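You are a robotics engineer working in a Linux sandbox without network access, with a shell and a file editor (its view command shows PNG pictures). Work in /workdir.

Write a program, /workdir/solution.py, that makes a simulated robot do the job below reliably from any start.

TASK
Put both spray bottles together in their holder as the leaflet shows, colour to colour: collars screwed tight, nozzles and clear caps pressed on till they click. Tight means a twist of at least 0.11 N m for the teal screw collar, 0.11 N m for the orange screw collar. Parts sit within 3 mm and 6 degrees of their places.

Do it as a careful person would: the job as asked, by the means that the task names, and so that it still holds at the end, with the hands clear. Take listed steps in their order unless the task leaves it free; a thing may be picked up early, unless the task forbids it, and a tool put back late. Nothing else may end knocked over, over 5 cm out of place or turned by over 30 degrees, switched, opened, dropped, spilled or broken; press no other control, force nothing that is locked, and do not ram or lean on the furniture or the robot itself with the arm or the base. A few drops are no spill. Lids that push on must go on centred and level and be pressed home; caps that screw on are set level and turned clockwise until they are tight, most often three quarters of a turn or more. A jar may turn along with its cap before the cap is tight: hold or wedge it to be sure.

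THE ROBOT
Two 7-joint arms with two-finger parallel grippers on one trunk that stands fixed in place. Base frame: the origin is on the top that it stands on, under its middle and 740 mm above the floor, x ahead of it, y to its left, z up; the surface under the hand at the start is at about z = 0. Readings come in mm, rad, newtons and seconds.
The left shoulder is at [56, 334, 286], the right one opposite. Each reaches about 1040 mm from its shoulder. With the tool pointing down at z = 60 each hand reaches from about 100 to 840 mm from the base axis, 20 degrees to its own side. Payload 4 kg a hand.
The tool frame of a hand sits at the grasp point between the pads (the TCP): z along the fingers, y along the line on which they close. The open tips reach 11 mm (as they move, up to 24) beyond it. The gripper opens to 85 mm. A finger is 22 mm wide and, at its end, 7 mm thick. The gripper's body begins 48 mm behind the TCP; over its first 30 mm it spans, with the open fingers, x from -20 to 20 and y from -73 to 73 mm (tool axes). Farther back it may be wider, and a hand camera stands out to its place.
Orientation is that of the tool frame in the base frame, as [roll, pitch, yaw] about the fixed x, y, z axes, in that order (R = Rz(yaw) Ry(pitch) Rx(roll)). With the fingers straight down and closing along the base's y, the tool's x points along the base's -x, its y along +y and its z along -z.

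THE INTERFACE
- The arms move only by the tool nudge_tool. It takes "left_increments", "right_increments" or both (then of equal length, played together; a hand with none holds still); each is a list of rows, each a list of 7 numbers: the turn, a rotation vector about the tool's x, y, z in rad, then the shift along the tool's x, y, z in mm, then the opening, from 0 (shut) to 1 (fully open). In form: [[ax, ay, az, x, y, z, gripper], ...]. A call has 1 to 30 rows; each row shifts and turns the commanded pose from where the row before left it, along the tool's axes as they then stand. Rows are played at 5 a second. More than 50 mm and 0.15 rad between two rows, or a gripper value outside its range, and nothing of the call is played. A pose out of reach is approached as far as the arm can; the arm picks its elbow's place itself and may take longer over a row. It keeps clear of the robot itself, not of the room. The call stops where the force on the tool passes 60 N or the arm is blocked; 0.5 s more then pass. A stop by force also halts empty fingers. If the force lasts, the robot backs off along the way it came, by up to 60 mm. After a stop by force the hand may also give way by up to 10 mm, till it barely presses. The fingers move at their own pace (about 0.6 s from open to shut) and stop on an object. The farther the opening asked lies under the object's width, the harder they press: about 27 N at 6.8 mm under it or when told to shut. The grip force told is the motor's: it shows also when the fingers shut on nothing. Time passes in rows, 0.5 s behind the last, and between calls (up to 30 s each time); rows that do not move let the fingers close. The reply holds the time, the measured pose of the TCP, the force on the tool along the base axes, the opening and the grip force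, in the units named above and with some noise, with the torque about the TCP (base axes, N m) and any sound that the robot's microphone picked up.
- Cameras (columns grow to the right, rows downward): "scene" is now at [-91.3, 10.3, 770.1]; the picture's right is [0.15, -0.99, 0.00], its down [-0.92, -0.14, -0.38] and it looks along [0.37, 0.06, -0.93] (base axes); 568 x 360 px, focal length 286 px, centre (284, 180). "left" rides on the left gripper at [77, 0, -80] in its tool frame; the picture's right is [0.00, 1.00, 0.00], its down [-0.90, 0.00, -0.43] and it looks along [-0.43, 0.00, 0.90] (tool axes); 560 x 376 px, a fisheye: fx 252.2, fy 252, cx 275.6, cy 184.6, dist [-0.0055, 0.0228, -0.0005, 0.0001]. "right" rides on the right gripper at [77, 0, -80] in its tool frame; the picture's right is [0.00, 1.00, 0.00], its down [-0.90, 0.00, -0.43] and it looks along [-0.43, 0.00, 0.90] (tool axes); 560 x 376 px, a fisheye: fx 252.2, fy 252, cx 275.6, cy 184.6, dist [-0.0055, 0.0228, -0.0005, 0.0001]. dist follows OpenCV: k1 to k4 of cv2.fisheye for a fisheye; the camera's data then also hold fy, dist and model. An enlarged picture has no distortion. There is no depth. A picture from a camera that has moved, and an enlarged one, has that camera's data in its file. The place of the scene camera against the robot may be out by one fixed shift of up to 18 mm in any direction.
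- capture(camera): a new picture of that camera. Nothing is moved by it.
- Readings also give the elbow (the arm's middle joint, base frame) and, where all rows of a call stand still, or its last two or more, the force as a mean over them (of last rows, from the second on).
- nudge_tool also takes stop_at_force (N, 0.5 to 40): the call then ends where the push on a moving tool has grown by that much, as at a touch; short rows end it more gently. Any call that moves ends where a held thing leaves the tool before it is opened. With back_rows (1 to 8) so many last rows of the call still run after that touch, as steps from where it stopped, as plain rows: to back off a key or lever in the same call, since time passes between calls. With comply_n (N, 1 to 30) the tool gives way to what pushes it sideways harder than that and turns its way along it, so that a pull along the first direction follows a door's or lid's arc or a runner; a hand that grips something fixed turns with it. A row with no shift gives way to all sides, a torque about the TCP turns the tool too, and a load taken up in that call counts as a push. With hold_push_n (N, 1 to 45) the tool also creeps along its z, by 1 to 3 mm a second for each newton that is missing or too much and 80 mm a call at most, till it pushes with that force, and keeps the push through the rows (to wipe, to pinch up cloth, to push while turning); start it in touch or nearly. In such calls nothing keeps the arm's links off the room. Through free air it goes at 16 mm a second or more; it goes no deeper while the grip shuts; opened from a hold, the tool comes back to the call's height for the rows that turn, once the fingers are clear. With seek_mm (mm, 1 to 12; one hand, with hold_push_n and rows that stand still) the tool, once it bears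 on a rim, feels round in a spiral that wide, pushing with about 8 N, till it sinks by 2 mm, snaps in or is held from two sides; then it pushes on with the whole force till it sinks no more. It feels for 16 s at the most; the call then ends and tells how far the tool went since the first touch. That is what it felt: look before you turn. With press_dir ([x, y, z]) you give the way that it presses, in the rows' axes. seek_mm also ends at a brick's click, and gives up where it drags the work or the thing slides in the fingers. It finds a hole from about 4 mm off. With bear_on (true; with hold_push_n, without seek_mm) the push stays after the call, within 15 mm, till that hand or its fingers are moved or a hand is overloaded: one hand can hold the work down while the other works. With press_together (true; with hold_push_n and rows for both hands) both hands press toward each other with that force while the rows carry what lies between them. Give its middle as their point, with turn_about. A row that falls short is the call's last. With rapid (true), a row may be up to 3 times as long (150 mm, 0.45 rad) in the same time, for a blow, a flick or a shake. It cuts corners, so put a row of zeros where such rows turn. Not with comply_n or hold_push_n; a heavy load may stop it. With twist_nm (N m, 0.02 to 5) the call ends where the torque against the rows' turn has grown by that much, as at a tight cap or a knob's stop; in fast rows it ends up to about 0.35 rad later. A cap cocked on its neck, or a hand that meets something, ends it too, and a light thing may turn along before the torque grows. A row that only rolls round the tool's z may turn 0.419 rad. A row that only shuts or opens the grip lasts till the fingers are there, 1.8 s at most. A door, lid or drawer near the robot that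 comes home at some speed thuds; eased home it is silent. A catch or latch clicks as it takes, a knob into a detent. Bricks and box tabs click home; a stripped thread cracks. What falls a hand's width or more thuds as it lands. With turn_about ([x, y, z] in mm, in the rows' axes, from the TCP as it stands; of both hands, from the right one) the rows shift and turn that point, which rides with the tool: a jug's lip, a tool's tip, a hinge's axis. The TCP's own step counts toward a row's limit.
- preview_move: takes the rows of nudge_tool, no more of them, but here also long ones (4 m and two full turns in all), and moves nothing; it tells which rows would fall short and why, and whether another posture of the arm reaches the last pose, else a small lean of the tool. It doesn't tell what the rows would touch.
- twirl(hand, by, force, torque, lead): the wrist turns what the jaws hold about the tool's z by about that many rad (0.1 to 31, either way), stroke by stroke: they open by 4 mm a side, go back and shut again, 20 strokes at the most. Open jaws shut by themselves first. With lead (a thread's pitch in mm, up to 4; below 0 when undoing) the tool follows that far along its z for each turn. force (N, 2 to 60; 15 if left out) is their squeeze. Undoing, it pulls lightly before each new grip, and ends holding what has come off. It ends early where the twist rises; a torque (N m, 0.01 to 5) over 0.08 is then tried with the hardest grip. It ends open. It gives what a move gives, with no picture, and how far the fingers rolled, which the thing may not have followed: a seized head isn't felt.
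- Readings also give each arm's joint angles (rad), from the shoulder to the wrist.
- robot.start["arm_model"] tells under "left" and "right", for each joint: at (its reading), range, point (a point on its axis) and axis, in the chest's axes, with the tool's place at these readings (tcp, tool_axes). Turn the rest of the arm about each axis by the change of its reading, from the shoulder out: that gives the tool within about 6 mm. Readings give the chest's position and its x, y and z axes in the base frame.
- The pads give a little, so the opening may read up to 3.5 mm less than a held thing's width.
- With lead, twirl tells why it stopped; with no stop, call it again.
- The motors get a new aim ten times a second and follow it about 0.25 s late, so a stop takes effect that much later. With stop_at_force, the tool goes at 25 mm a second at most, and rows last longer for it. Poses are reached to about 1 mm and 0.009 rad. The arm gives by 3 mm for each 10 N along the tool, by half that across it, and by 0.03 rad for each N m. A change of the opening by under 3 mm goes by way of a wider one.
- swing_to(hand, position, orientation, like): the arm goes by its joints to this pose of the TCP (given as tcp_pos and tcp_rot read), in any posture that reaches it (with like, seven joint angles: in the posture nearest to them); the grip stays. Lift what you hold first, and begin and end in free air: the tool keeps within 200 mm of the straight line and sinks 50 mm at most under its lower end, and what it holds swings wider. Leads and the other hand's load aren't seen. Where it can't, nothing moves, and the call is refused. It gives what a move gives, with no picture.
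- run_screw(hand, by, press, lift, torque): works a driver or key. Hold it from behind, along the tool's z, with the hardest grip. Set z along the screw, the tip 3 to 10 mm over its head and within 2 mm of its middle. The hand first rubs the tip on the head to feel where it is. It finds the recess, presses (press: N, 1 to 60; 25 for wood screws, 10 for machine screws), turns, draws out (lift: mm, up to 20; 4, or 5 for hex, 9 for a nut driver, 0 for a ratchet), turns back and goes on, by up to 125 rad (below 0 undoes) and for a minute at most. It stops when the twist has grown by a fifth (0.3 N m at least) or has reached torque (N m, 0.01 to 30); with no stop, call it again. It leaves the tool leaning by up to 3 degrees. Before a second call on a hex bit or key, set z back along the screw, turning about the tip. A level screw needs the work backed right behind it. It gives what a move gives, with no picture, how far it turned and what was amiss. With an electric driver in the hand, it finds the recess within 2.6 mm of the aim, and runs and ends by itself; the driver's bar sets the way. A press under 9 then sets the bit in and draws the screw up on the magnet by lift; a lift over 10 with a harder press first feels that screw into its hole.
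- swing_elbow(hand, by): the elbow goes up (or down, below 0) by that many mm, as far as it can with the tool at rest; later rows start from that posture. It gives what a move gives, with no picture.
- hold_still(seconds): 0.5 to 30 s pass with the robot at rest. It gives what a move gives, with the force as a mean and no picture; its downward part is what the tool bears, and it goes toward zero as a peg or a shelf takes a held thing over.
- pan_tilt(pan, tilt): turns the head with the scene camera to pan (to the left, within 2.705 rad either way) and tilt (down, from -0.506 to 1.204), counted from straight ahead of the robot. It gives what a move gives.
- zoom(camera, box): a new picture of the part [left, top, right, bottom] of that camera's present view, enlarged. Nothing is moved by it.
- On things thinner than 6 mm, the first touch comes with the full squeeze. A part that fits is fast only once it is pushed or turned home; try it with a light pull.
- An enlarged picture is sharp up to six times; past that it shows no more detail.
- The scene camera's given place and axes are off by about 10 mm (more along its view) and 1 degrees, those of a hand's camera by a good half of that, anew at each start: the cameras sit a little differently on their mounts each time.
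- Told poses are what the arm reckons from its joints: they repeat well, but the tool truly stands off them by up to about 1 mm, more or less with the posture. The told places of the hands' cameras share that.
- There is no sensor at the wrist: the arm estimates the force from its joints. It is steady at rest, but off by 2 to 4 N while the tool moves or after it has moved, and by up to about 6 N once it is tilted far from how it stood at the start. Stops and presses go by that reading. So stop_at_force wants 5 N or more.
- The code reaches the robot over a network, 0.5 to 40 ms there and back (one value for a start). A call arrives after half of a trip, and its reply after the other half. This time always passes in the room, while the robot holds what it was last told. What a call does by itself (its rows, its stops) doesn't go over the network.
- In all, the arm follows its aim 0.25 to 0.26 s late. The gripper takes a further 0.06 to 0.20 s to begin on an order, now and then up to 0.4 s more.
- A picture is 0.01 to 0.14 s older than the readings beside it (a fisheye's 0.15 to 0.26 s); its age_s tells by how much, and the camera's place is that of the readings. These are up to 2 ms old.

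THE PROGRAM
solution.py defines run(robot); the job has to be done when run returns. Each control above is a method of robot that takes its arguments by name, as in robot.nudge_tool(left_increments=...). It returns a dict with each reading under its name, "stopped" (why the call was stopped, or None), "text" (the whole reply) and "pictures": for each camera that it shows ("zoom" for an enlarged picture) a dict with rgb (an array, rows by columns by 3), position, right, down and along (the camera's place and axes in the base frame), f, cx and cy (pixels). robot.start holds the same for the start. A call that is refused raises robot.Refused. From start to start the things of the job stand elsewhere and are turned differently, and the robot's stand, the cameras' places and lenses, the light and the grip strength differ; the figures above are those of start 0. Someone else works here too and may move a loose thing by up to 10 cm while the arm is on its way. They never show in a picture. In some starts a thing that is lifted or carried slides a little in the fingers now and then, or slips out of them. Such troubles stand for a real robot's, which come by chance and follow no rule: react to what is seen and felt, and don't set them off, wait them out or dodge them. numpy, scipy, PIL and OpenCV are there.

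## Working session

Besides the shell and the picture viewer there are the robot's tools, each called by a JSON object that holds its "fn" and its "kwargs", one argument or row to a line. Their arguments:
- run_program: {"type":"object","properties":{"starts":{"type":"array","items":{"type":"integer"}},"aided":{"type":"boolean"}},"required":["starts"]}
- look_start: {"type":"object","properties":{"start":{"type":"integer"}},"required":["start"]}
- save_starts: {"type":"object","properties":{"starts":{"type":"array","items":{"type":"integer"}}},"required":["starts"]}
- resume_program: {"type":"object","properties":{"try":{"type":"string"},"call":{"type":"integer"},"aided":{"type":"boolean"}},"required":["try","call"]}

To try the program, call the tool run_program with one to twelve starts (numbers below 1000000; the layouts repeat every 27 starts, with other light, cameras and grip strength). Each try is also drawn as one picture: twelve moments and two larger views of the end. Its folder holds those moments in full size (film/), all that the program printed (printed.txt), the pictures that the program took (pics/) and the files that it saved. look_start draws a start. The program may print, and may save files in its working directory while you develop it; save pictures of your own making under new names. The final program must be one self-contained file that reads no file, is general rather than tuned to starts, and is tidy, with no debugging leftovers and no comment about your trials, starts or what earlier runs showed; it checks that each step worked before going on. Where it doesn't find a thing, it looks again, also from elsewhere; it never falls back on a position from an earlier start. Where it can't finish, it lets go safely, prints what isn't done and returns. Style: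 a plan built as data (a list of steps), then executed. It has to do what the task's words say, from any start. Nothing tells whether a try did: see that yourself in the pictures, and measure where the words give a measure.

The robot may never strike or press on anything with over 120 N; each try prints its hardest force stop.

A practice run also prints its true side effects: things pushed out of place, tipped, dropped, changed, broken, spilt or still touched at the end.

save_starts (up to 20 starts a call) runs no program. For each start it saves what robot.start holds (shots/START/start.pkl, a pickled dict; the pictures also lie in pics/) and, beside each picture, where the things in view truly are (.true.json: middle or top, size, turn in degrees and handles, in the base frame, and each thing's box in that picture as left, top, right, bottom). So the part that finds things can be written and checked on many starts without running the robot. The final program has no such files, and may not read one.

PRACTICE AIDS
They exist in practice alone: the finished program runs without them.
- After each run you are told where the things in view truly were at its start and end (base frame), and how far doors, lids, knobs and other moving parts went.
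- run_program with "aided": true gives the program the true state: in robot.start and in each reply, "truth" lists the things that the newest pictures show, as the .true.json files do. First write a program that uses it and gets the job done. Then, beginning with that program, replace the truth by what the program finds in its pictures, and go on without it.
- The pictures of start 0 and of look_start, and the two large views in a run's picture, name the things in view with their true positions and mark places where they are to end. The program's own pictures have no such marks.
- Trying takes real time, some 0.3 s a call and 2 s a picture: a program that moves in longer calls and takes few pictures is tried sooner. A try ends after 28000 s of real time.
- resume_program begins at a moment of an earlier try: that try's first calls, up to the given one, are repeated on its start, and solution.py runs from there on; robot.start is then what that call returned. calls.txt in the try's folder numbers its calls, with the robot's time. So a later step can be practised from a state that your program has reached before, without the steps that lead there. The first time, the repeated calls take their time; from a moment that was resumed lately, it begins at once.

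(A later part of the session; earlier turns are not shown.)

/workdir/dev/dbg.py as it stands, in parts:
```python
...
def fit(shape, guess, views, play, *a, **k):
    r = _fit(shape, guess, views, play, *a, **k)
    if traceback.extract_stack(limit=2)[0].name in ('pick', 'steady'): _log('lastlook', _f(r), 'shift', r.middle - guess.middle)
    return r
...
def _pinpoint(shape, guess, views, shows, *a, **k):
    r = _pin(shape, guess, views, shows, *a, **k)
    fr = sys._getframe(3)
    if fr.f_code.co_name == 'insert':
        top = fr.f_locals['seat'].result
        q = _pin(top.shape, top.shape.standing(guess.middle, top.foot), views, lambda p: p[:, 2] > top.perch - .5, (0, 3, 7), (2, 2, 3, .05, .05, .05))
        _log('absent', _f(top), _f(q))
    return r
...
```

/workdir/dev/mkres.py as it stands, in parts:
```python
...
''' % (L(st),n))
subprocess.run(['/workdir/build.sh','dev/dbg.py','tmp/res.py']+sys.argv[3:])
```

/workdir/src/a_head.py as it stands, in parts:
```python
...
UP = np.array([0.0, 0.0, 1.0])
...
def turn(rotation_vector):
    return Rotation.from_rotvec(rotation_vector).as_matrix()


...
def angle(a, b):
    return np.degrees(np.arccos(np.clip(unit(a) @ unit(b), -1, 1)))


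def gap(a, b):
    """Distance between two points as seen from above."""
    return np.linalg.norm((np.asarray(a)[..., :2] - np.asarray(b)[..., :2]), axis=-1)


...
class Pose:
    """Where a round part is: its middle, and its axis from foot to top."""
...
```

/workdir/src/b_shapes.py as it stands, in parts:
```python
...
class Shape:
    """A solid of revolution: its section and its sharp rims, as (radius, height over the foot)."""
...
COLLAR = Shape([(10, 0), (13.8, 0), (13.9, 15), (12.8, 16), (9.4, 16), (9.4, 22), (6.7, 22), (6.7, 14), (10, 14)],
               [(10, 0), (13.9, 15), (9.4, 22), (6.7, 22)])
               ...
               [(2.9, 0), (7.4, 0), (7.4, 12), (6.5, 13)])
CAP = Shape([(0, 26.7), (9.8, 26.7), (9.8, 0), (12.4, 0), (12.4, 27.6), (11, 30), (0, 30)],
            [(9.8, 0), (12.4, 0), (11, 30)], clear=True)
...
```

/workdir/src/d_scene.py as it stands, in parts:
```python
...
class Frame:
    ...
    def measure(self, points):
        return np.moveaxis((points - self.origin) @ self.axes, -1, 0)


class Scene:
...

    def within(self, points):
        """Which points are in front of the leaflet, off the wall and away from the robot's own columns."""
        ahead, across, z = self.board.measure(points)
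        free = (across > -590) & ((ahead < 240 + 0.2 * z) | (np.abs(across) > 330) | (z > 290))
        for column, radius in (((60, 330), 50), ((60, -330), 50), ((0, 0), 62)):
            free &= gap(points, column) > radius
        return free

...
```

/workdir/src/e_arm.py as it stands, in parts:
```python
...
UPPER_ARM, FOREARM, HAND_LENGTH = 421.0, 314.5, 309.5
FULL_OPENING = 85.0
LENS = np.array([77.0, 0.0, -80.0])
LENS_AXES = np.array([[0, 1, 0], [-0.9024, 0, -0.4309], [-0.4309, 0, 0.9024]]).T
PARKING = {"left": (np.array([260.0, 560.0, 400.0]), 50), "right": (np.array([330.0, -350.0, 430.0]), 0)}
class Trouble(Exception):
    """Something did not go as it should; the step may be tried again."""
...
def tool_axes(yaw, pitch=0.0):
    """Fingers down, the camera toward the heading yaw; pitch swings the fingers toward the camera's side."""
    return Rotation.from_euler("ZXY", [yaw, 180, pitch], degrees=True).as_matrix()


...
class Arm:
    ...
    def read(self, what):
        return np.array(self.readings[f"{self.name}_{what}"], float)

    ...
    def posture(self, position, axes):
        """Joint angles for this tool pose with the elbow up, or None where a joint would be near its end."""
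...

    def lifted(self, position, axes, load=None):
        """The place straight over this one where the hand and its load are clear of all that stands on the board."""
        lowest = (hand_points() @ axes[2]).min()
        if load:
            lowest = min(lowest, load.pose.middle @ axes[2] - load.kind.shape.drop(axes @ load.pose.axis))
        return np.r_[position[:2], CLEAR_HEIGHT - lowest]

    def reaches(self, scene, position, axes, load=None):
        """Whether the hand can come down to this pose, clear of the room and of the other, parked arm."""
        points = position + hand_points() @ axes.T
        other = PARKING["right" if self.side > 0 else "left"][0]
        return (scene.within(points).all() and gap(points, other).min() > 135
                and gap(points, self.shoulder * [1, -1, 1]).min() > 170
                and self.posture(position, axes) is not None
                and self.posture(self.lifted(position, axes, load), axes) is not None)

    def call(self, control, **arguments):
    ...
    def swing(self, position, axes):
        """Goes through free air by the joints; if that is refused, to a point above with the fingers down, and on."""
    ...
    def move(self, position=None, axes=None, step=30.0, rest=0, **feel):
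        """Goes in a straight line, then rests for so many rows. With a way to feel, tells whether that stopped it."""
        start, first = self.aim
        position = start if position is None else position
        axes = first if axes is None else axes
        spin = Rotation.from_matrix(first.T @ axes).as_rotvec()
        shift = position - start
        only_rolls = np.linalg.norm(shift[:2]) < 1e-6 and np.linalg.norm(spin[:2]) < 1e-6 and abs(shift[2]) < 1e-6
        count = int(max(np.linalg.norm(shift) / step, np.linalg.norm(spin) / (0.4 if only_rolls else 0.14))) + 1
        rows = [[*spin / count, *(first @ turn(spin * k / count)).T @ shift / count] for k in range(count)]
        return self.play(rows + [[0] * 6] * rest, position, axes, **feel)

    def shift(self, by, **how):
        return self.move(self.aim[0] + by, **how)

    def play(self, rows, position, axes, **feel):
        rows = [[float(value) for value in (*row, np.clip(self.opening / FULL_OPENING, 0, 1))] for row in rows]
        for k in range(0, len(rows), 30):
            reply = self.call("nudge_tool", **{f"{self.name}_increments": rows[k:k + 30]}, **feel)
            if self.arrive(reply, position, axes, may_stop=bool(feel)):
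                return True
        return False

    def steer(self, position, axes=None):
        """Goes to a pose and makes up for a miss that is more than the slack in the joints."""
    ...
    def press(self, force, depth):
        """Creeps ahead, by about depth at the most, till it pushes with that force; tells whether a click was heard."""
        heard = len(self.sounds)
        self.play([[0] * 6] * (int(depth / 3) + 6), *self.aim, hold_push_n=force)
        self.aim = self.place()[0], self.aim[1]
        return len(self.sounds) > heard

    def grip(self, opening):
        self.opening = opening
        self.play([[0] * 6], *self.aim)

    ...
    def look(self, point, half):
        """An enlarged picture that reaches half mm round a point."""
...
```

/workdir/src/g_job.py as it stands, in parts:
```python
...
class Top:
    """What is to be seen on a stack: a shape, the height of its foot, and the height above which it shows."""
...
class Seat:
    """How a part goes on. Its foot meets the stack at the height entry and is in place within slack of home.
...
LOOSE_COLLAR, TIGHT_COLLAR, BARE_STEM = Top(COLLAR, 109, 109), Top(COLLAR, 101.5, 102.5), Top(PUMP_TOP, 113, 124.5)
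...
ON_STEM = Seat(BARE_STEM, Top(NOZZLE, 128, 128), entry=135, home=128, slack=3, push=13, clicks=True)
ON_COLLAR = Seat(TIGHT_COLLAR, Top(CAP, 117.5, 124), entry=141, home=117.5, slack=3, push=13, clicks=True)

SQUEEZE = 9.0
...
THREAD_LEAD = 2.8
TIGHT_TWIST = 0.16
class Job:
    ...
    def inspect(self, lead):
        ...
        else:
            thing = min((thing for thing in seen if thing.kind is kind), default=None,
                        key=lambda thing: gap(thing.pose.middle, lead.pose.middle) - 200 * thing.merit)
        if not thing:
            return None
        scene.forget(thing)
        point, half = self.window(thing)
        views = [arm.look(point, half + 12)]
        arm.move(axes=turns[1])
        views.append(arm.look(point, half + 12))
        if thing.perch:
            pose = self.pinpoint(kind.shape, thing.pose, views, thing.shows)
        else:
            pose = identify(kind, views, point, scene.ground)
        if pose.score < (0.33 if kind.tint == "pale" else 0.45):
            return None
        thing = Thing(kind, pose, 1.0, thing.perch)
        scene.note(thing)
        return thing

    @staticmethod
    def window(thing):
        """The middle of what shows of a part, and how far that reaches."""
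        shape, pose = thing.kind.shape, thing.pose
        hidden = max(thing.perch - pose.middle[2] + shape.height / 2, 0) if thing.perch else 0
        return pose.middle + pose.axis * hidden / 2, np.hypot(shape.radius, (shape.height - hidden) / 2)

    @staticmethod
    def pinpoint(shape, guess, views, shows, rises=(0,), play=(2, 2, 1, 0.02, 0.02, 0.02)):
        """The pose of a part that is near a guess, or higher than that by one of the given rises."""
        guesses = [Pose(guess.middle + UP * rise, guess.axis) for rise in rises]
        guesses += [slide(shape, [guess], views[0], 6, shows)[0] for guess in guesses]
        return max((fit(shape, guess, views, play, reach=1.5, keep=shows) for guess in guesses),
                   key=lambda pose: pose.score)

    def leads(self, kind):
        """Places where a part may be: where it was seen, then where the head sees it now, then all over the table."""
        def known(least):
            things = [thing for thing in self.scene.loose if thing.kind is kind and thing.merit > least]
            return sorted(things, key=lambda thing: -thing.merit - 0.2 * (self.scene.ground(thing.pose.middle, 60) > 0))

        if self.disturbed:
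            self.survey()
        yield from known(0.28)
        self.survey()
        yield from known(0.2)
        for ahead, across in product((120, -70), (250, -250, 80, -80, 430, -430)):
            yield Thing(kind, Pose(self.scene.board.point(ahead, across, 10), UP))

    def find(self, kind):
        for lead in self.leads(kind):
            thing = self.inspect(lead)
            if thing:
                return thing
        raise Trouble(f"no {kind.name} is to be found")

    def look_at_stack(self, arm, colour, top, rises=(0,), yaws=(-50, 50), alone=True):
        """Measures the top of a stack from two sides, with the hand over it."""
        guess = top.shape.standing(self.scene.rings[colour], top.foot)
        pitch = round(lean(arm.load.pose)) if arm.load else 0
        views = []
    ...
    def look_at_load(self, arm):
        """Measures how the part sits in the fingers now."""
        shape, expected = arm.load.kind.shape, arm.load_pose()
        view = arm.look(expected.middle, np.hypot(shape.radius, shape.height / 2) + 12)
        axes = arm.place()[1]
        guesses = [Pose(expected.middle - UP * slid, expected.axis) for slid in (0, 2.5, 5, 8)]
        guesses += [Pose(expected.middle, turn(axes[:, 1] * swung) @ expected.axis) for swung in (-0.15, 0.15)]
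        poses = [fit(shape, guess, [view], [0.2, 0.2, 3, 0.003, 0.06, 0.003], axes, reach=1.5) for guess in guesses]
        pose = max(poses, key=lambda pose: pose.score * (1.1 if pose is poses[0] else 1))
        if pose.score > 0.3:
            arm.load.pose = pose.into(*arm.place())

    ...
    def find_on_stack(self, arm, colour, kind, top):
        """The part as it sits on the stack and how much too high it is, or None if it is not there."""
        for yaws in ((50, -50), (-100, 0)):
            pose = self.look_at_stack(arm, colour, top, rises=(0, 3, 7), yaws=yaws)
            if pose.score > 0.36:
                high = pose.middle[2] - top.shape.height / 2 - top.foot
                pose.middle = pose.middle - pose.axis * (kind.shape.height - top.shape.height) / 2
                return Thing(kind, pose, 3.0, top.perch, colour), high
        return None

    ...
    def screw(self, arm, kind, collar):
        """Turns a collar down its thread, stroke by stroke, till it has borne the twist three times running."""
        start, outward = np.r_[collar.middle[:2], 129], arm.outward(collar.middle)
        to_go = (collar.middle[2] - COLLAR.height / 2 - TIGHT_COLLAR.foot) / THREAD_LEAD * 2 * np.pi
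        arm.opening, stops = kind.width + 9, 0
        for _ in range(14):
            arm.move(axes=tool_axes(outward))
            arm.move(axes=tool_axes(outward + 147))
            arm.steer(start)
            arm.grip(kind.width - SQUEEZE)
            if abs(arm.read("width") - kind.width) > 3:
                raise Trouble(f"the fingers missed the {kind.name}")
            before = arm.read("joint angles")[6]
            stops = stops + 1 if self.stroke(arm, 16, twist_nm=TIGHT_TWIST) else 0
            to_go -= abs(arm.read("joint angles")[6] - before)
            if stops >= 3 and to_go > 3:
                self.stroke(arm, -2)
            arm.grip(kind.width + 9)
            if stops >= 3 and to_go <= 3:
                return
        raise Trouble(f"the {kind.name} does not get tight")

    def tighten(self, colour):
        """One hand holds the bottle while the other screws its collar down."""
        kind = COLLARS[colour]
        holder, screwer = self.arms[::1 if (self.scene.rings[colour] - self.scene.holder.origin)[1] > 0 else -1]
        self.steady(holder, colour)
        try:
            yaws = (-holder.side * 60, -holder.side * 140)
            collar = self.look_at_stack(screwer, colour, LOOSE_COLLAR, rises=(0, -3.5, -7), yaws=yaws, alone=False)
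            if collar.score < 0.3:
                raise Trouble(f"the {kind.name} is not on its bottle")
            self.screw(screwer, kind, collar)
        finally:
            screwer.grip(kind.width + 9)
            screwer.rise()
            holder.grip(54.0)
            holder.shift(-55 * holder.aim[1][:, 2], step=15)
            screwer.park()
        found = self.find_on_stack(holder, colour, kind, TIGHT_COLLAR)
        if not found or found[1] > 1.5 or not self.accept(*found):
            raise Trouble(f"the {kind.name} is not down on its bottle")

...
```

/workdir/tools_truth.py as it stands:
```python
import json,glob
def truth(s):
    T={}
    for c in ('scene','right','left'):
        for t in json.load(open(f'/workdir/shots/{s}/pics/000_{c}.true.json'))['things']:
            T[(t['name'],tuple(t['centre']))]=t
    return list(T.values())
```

```bash
cd /workdir && python3 - <<'E'
def sub(f, a, b):
    s=open(f).read(); assert s.count(a)==1,(f,a,s.count(a)); open(f,'w').write(s.replace(a,b))
e='src/e_arm.py'; g='src/g_job.py'; b='src/b_shapes.py'; d='src/d_scene.py'
sub(e,'''FULL_OPENING = 85.0
''','''FULL_OPENING = 85.0
ROLL = 0.22  # rad for each row; in a faster roll the elbow swings out to help the wrist
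''')
sub(e,'''        only_rolls = np.linalg.norm(shift[:2]) < 1e-6 and np.linalg.norm(spin[:2]) < 1e-6 and abs(shift[2]) < 1e-6
        count = int(max(np.linalg.norm(shift) / step, np.linalg.norm(spin) / (0.4 if only_rolls else 0.14))) + 1
''','''        only_rolls = np.abs(np.r_[shift, spin[:2]]).max() < 1e-6
        count = int(max(np.linalg.norm(shift) / step, np.linalg.norm(spin) / (ROLL if only_rolls else 0.14))) + 1
''')
sub(e,'''        return (scene.within(points).all() and gap(points, other).min() > 135
                and gap(points, self.shoulder * [1, -1, 1]).min() > 170
                and self.posture(position, axes) is not None
                and self.posture(self.lifted(position, axes, load), axes) is not None)
''','''        postures = (self.posture(place, axes) for place in (position, self.lifted(position, axes, load)))
        return (scene.within(points).all() and gap(points, other).min() > 135
                and gap(points, self.shoulder * [1, -1, 1]).min() > 170
                and all(joints is not None and scene.from_wall(self.elbow(joints)) > 125 for joints in postures))
''')
sub(e,'''    def lifted(self, position, axes, load=None):''','''    def elbow(self, joints):
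        return self.shoulder + turn(-self.side * joints[0] * UP) @ turn([0, joints[1], 0]) @ UP * UPPER_ARM

    def lifted(self, position, axes, load=None):''')
sub(e,'''[[0] * 6] * (int(depth / 3) + 6), *self.aim''','''[[0] * 6] * min(int(4 * depth / force) + 8, 30), *self.aim''')
sub(d,'''        free = (across > -590) & (''','''        free = (self.from_wall(points) > 30) & (''')
sub(d,'''    def within(self, points):''','''    def from_wall(self, points):
        return self.board.measure(points)[1] + 620

    def within(self, points):''')
sub(g,'''        arm.move(axes=turns[1])
        views.append(arm.look(point, half + 12))''','''        arm.swing(arm.aim[0], turns[1])
        views.append(arm.look(point, half + 12))''')
sub(g,'''        guesses = [Pose(expected.middle - UP * slid, expected.axis) for slid in (0, 2.5, 5, 8)]
        guesses += [Pose(expected.middle, turn(axes[:, 1] * swung) @ expected.axis) for swung in (-0.15, 0.15)]
        poses = [fit(shape, guess, [view], [0.2, 0.2, 3, 0.003, 0.06, 0.003], axes, reach=1.5) for guess in guesses]
        pose = max(poses, key=lambda pose: pose.score * (1.1 if pose is poses[0] else 1))
        if pose.score > 0.3:
''','''
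        def best(swings, play):
            guesses = [Pose(expected.middle + axes[:, 2] * slid, turn(axes[:, 1] * swung) @ expected.axis)
                       for slid, swung in product((0, 2.5, -2.5, 5, -5, 8), swings)]
            return max((fit(shape, guess, [view], [0.2, 0.2, 3, 0.003, play, 0.003], axes, reach=1.5) for guess in guesses),
                       key=lambda pose: pose.score)

        straight, swung = best((0,), 0.006), best((0, -0.15, 0.15), 0.06)
        pose = swung if swung.score > 1.25 * straight.score else straight
        if pose.score > 0.3:
''')
sub(b,'''CAP = Shape(''','''SPRAY_HEAD = Shape([(0, 0), (13.8, 0), (13.9, 15), (12.8, 16), (9.4, 16), (9.4, 22), (6, 22), (6, 26.5), (7.4, 26.5),
                    (7.4, 38.5), (6.5, 39.5), (0, 39.5)], [(13.9, 15), (9.4, 22), (7.4, 38.5), (6.5, 39.5)])
CAP = Shape(''')
sub(g,'ON_COLLAR = Seat(TIGHT_COLLAR, ','ON_COLLAR = Seat(Top(SPRAY_HEAD, 101.5, 102.5), ')
sub(g,'if pose.score > 0.36:','if pose.score > 0.4:')
s=open(g).read()
i=s.index('    @staticmethod\n    def stroke'); j=s.index('    def tighten')
s=s[:i]+'''    @staticmethod
    def stroke(arm, rows, **feel):
        """Turns the wrist clockwise (below 0: back), following the thread; tells whether the twist stopped it."""
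        position, axes = arm.aim
        roll = np.copysign(ROLL, rows)
        sink = roll * THREAD_LEAD / (2 * np.pi)
        return arm.play([[0, 0, roll, 0, 0, sink]] * abs(rows), position + axes[:, 2] * sink * abs(rows),
                        axes @ turn(UP * roll * abs(rows)), **feel)

    def screw(self, arm, kind, collar):
        """Turns a collar down its thread, stroke by stroke, till it has borne the twist three times running."""
        start, outward = np.r_[collar.middle[:2], 129], arm.outward(collar.middle)
        wound = tool_axes(outward + 147)
        to_go = (collar.middle[2] - COLLAR.height / 2 - TIGHT_COLLAR.foot) / THREAD_LEAD * 2 * np.pi
        arm.opening, stops = kind.width + 9, 0
        for _ in range(14):
            if angle(arm.aim[1][:, 0], wound[:, 0]) > 60 or not stops:
                arm.move(axes=tool_axes(outward))
            arm.move(axes=wound)
            arm.steer(start)
            arm.grip(kind.width - SQUEEZE)
            if abs(arm.read("width") - kind.width) > 3:
                raise Trouble(f"the fingers missed the {kind.name}")
            stops = stops + 1 if self.stroke(arm, 23, twist_nm=TIGHT_TWIST) else 0
            to_go -= (Rotation.from_matrix(wound.T @ arm.aim[1]).as_rotvec()[2] + 0.3) % (2 * np.pi) - 0.3
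            if stops >= 3 and to_go > 3:
                self.stroke(arm, -3)
            arm.grip(kind.width + 9)
            if stops >= 3 and to_go <= 3:
                return
        raise Trouble(f"the {kind.name} does not get tight")

'''+s[j:]
s=s.replace('''            if angle(arm.aim[1][:, 0], wound[:, 0]) > 60 or not stops:
                arm.move(axes=tool_axes(outward))
            arm.move(axes=wound)
''','''            if turned > 2.5:
                arm.move(axes=tool_axes(outward))
            arm.move(axes=wound)
''').replace("arm.opening, stops = kind.width + 9, 0","arm.opening, stops, turned = kind.width + 9, 0, np.pi").replace('''            to_go -= (Rotation.from_matrix(wound.T @ arm.aim[1]).as_rotvec()[2] + 0.3) % (2 * np.pi) - 0.3
''','''            turned = (Rotation.from_matrix(wound.T @ arm.aim[1]).as_rotvec()[2] + 0.3) % (2 * np.pi) - 0.3
            to_go -= turned
''')
open(g,'w').write(s)
s=open('dev/dbg.py').read()
s=s.replace("fr = sys._getframe(3)\n    if fr.f_code.co_name == 'insert':","fr = sys._getframe(3)\n    if False:")
open('dev/dbg.py','w').write(s)
E
./build.sh dev/dbg.py; cat dev/t9.py; cat dev/t0.py
```

```text
1551 solution.py
# planner on the true layouts
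exec(open('dev/t0.py').read())
from tools_truth import truth
K={k.name:k for k in KINDS}
class Fake(Arm):
    def __init__(s,name):
        s.name=name; s.side=1 if name=='left' else -1; s.shoulder=np.array([60.,330*s.side,286]); s.load=None; s.parked=False
arms=[Fake('left'),Fake('right')]
def ypr(R):
    y,_,p=Rotation.from_matrix(R).as_euler('ZXY',degrees=True); 
    return 'y%.0f p%.0f'%(np.degrees(np.arctan2(R[1,1],R[0,1]))+90,np.degrees(np.arctan2(-R[2,0],-R[2,2]))*-1)
AX=pickle.load(open('tmp/axes.pkl','rb')) if glob.glob('tmp/axes.pkl') else {}
def scene_of(st):
    T=truth(st); H=np.array([t for t in T if 'holder' in t['name']][0]['centre']); H[2]=37
    sc=Scene(np.array([H+[0,45,0],H-[0,45,0]]))
    for t in T:
        if kindof(t):
            k=K[kindof(t)]; c=np.array(t['centre']); tl=np.radians(t['tilt'])
            ax=AX.get((st,k.name,t['tilt']),UP*np.cos(tl)+np.sin(tl)*heading(t['yaw']))
            if t['tilt'] in(0,90,180): c[2]=sc.ground(c)+k.shape.drop(ax)
            sc.note(Thing(k,Pose(c,ax)))
    return sc
if __name__=='__main__':
  for st in map(int,sys.argv[1:]):
    sc=scene_of(st); out=[]
    for k in (*BOTTLES.values(),PUMPS,PUMPS,*COLLARS.values(),NOZZLES,NOZZLES,CAPS,CAPS):
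        th=[t for t in sc.loose if t.kind is k][0]; txt='%s(%d,%d t%.0f)'%(k.name,*th.pose.middle[:2],th.pose.tilt); t0=time.time()
        for i in range(4):
            g=choose_grasp(sc,arms,th); sc.forget(th)
            if not g: txt+=' NO GRASP'; break
            a=g.arm; a.load=Thing(k,th.pose.into(g.position,g.axes)); a.load_width=g.width
            txt+=' [%s %s o%.0f hold%.1f c%.0f]'%(a.name[0],ypr(g.axes),g.opening-g.width,between_pads(k,a.load.pose,g.width),g.cost)
            if fit_to_mount(a.load): break
            try: p,R,pose=choose_resting_place(sc,arms,a); pose=pose.pose
            except Trouble: txt+=' NO PLACE'; break
            lp=a.load.pose.out_of(p,R)
            txt+=' -> %s tilt%.0f fall%.1f'%(ypr(R),lp.tilt,lp.middle[2]-k.shape.drop(lp.axis)-9); th=Thing(k,pose); sc.note(th)
        if i or not g or g.cost>22: print(st,txt,'%.1fs'%(time.time()-t0))
        if k in BOTTLES.values(): sc.built.append(Thing(k,BOTTLE.standing(sc.rings[k.tint],15)))
import pickle,sys,time,glob
sys.path.insert(0,'/workdir')
from tools_montage import montage
for f in sorted(glob.glob('/workdir/src/[a-y]_*.py')): exec(compile(open(f).read(),f,'exec'))
np.set_printoptions(precision=2,suppress=True,linewidth=170)
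def overlay(view,shape,pose,keep=None,crop=True,size=400,txt=''):
    _,px,n=view.trace(shape,pose,keep); c=view.project(pose.middle); h=max(np.hypot(shape.height/2,shape.radius)*1.15*view.scale(pose.middle),10) if crop else view.size[0]/2
    if crop and len(px): c=(px.min(0)+px.max(0))/2; h=(px.max(0)-px.min(0)).max()*0.62
    if not crop: c=view.size/2
    k=size/2/h; M=np.c_[np.eye(2)*k,size/2-k*c]; im=cv2.warpAffine(view.rgb[:,:,::-1].copy(),M,(size,size),flags=cv2.INTER_CUBIC)
    im=(255*(im/255.)**0.7).astype(np.uint8)
    for p in px@M[:,:2].T+M[:,2]: cv2.circle(im,tuple(int(v) for v in p*16),14,(255,0,255),-1,cv2.LINE_AA,4)
    cv2.putText(im,txt,(3,14),0,0.5,(0,255,255),1,cv2.LINE_AA)
    return im
SH={'bottle':BOTTLE,'tube':PUMP_TOP,'collar':COLLAR,'nozzle':NOZZLE,'cap':CAP}
SH['tube']=PUMP_TOP
def kindof(t):
    n=t['name'].split(); 
    return {'bottle':n[0]+' bottle','collar':n[0]+' collar','cap':'cap','nozzle':'nozzle'}.get(n[-1]) if 'holder' not in t['name'] else None
def load(st):
    f=glob.glob(f'/workdir/runs/01[46]_start{st}/data.pkl')[0]; d=pickle.load(open(f,'rb'))
    d['H']=np.array([t for t in d['truth0'] if 'holder' in t['name']][0]['centre']); d['H'][2]=37
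    from tools_truth import truth
    d['T']=[t for t in truth(st) if kindof(t)]
    return d
import json
def runview(run,n,mount=np.zeros(6)):
    """the zoom picture of my call number n in a run folder"""
    L=pickle.load(open(f'{run}/looks.pkl','rb')); F=sorted(glob.glob(f'{run}/pics/*_zoom.png'),key=lambda f:int(f.split('/')[-1].split('_')[0]))
    k=[l[0] for l in L].index(n); p=dict(L[k][2]); p['rgb']=cv2.imread(F[k])[:,:,::-1].copy(); return View(p,mount)
def runlooks(run): return [(l[0],l[1]) for l in pickle.load(open(f'{run}/looks.pkl','rb'))]
```

```bash
cd /workdir && nproc && (for s in $(seq 0 26); do echo $s; done | xargs -P 4 -n 7 python3 dev/t9.py 2>&1 | sort -n | cut -c1-210)
```

```text
2
0 nozzle(282,-327 t0) [r y0 p-10 o17 hold9.0 c62] -> y46 p-10 tilt0 fall0.0 [l y-45 p0 o17 hold9.5 c9] 0.3s
0 teal bottle(151,-36 t90) [r y7 p0 o17 hold13.0 c209] -> y7 p0 tilt90 fall-0.0 [l y7 p30 o17 hold23.0 c77] -> y254 p-60 tilt0 fall-0.0 [l y-15 p-0 o17 hold20.0 c8] 11.4s
1 nozzle(226,253 t0) [l y-30 p-20 o17 hold8.0 c72] -> y-46 p-20 tilt0 fall0.0 [r y45 p0 o17 hold9.5 c9] 0.2s
2 nozzle(134,241 t0) [l y-45 p-30 o17 hold8.0 c79] -> y-77 p-30 tilt0 fall0.0 [l y-30 p0 o17 hold9.5 c9] 0.2s
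2 teal collar(160,330 t0) [l y0 p-30 o17 hold11.0 c74] -> y-77 p-30 tilt0 fall-0.0 [l y-30 p0 o17 hold12.5 c9] 0.2s
3 cap(218,-310 t0) [r y0 p-20 o17 hold16.5 c68] -> y55 p-20 tilt0 fall0.0 [l y-30 p0 o17 hold16.0 c8] 0.1s
3 cap(241,322 t0) [l y-15 p-20 o17 hold16.5 c69] -> y-36 p-20 tilt0 fall0.0 [l y-30 p0 o17 hold16.0 c8] 0.1s
3 teal collar(185,347 t0) [l y15 p-30 o17 hold10.5 c75] -> y-81 p-30 tilt0 fall-0.0 [l y-30 p0 o17 hold12.5 c8] 0.2s
4 nozzle(183,-198 t0) [r y30 p-20 o17 hold8.0 c73] -> y36 p-20 tilt0 fall0.0 [r y30 p0 o17 hold9.5 c8] 0.2s
5 nozzle(264,-349 t0) [r y0 p-10 o17 hold9.0 c62] -> y40 p-10 tilt0 fall0.0 [r y45 p0 o17 hold9.5 c10] 0.1s
5 teal collar(217,177 t0) [r y-15 p-0 o17 hold12.5 c24] 0.1s
6 cap(188,-284 t0) [r y15 p-30 o17 hold17.5 c75] -> y96 p-30 tilt0 fall0.0 [l y-45 p0 o17 hold16.0 c8] 0.2s
6 cap(190,200 t0) [l y-45 p-20 o17 hold16.5 c68] -> y-42 p-20 tilt0 fall0.0 [l y-45 p0 o17 hold16.0 c8] 0.2s
7 nozzle(286,-376 t90) [r y266 p-20 o17 hold7.0 c98] -> y88 p60 tilt10 fall3.2 [l y-45 p0 o17 hold9.5 c10] 0.6s
8 nozzle(198,24 t0) [l y180 p0 o12 hold9.5 c31] 0.4s
8 orange bottle(220,352 t0) [l y15 p-20 o17 hold20.5 c68] -> y67 p-20 tilt0 fall0.0 [r y45 p0 o17 hold20.0 c5] 0.2s
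8 teal bottle(234,-233 t0) [r y30 p-10 o17 hold20.0 c61] -> y38 p-10 tilt0 fall0.0 [r y45 p0 o17 hold20.0 c5] 0.3s
9 nozzle(229,-309 t0) [r y0 p-20 o17 hold8.0 c72] -> y47 p-20 tilt0 fall0.0 [l y-30 p0 o17 hold9.5 c9] 0.3s
10 cap(133,281 t90) [l y-1 p-38 o17 hold11.5 c219] -> y-81 p-38 tilt90 fall-0.0 [l y-81 p38 o17 hold11.0 c77] -> y-81 p-52 tilt0 fall0.0 [l y-30 p0 o17 hold16.0 c8] 1.9s
10 nozzle(268,478 t180) [l y90 p-20 o17 hold7.5 c258] -> y-88 p60 tilt100 fall2.1 [l y-88 p-20 o17 hold8.5 c87] -> y-88 p60 tilt10 fall1.0 [l y-45 p0 o17 hold9.5 c9] 11.5s
11 cap(197,384 t0) [l y15 p-20 o17 hold14.0 c68] -> y-26 p-20 tilt0 fall0.0 [l y-30 p0 o17 hold16.0 c8] 0.2s
11 nozzle(188,299 t0) [l y0 p-30 o17 hold8.0 c79] -> y-71 p-30 tilt0 fall-0.0 [l y-30 p0 o17 hold9.5 c8] 0.2s
11 teal bottle(252,-282 t90) [r y92 p-20 o17 hold13.5 c215] -> y57 p-20 tilt90 fall0.0 [l y237 p-30 o17 hold14.5 c76] -> y209 p60 tilt0 fall-0.0 [r y60 p0 o17 hold20.0 c7] 2.0s
12 teal bottle(218,-212 t0) [r y30 p-10 o17 hold20.0 c61] -> y38 p-10 tilt0 fall0.0 [r y45 p0 o17 hold20.0 c5] 0.1s
13 teal bottle(161,-321 t90) [r y0 p-30 o17 hold14.5 c215] -> y118 p-30 tilt90 fall0.0 [r y-62 p-30 o17 hold15.5 c73] -> y89 p60 tilt0 fall0.0 [r y45 p0 o17 hold20.0 c9] 1.4s
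14 nozzle(175,207 t0) [l y-75 p-20 o17 hold8.0 c73] -> y-36 p-20 tilt0 fall-0.0 [l y-30 p0 o17 hold9.5 c8] 0.3s
14 orange bottle(207,276 t0) [l y-15 p-20 o17 hold20.5 c68] -> y-36 p-20 tilt0 fall0.0 [l y-30 p0 o17 hold20.0 c8] 0.3s
14 orange collar(249,-255 t0) [r y15 p-10 o17 hold12.0 c62] -> y55 p-10 tilt0 fall-0.0 [l y-30 p0 o17 hold12.5 c8] 0.3s
14 teal collar(147,66 t22) [r y43 p6 o17 hold10.0 c66] -> y55 p-10 tilt0 fall-0.0 [l y-30 p0 o17 hold12.5 c8] 0.3s
15 cap(206,-360 t0) [r y-15 p-20 o17 hold16.5 c68] -> y47 p-20 tilt0 fall-0.0 [l y-45 p0 o17 hold16.0 c9] 0.3s
15 nozzle(276,-337 t0) [r y15 p-10 o17 hold9.0 c62] -> y47 p-10 tilt0 fall-0.0 [l y-45 p0 o17 hold9.5 c9] 0.3s
16 nozzle(181,182 t0) [l y-15 p-20 o12 hold8.0 c83] -> y-26 p-20 tilt0 fall0.0 [l y-30 p0 o17 hold9.5 c8] 0.6s
17 cap(329,-240 t90) [r y81 p0 o17 hold13.0 c208] -> y53 p-0 tilt90 fall0.0 [l y233 p-30 o17 hold19.0 c77] -> y-71 p60 tilt0 fall-0.0 [l y-30 p0 o17 hold16.0 c8] 4.4s
17 nozzle(197,-53 t0) [r y0 p0 o12 hold9.5 c29] 0.4s
17 orange bottle(183,207 t0) [l y-45 p-20 o17 hold20.5 c68] -> y-26 p-20 tilt0 fall0.0 [l y-30 p0 o17 hold20.0 c8] 0.3s
18 cap(239,387 t0) [l y15 p-20 o17 hold16.5 c69] -> y-37 p-20 tilt0 fall0.0 [l y-30 p0 o17 hold16.0 c9] 0.3s
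19 cap(248,-281 t0) [r y30 p-20 o17 hold16.5 c69] -> y43 p-20 tilt0 fall-0.0 [l y-45 p0 o17 hold16.0 c10] 0.3s
20 cap(219,200 t0) [l y-45 p-10 o17 hold16.0 c62] -> y-46 p-10 tilt0 fall0.0 [r y45 p0 o17 hold16.0 c9] 0.2s
20 cap(277,-234 t0) [r y30 p-10 o17 hold16.0 c62] -> y38 p-10 tilt0 fall-0.0 [r y45 p0 o17 hold16.0 c9] 0.2s
20 orange collar(198,-209 t24) [r y42 p-13 o17 hold9.5 c75] -> y83 p-30 tilt0 fall-0.0 [r y45 p0 o17 hold12.5 c9] 0.3s
21 cap(209,-243 t0) [r y15 p-20 o17 hold16.5 c68] -> y50 p-20 tilt0 fall0.0 [l y-45 p0 o17 hold16.0 c9] 0.3s
22 nozzle(227,-364 t0) [r y-15 p-20 o17 hold8.0 c72] -> y46 p-20 tilt0 fall-0.0 [l y-45 p0 o17 hold9.5 c9] 0.3s
22 orange bottle(237,332 t0) [l y0 p-10 o17 hold20.0 c61] -> y-38 p-10 tilt0 fall0.0 [l y-45 p0 o17 hold20.0 c9] 0.2s
23 nozzle(257,300 t0) [l y-30 p-10 o17 hold9.0 c62] -> y-37 p-10 tilt0 fall-0.0 [l y-30 p0 o17 hold9.5 c9] 0.2s
23 nozzle(347,-19 t0) [l y195 p0 o7 hold9.5 c49] 0.4s
23 orange collar(195,59 t20) [l y-59 p-1 o17 hold9.0 c63] -> y-37 p-10 tilt0 fall-0.0 [l y-30 p0 o17 hold12.5 c9] 0.2s
23 teal collar(201,141 t30) [l y-41 p3 o17 hold9.5 c69] -> y-37 p-20 tilt0 fall0.0 [l y-30 p0 o17 hold12.5 c9] 0.3s
24 nozzle(145,112 t0) [l y0 p-10 o12 hold9.0 c74] -> y-46 p-10 tilt0 fall0.0 [l y-45 p0 o17 hold9.5 c9] 0.4s
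24 nozzle(231,-340 t0) [r y0 p-20 o17 hold8.0 c72] -> y47 p-20 tilt0 fall-0.0 [l y-45 p0 o17 hold9.5 c9] 0.3s
25 cap(83,213 t0) [l y-75 p-30 o17 hold17.5 c75] -> y-87 p-30 tilt0 fall0.0 [l y-45 p0 o17 hold16.0 c8] 0.4s
25 nozzle(282,-330 t0) [r y-75 p-20 o12 hold6.5 c91] -> y51 p-20 tilt0 fall0.0 [l y-45 p0 o17 hold9.5 c8] 1.0s
25 orange bottle(162,198 t0) [l y-45 p-20 o17 hold20.5 c68] -> y-42 p-20 tilt0 fall0.0 [l y-45 p0 o17 hold20.0 c8] 0.3s
25 orange collar(183,-264 t0) [r y45 p-30 o17 hold10.5 c75] -> y96 p-30 tilt0 fall0.0 [l y-45 p0 o17 hold12.5 c8] 0.4s
26 nozzle(220,-196 t0) [r y45 p-10 o17 hold9.0 c62] -> y47 p-10 tilt0 fall0.0 [l y-30 p0 o17 hold9.5 c9] 0.3s
26 teal bottle(175,-360 t0) [r y-15 p-30 o17 hold21.5 c75] -> y135 p-30 tilt0 fall0.0 [l y-30 p0 o17 hold20.0 c10] 0.4s
```

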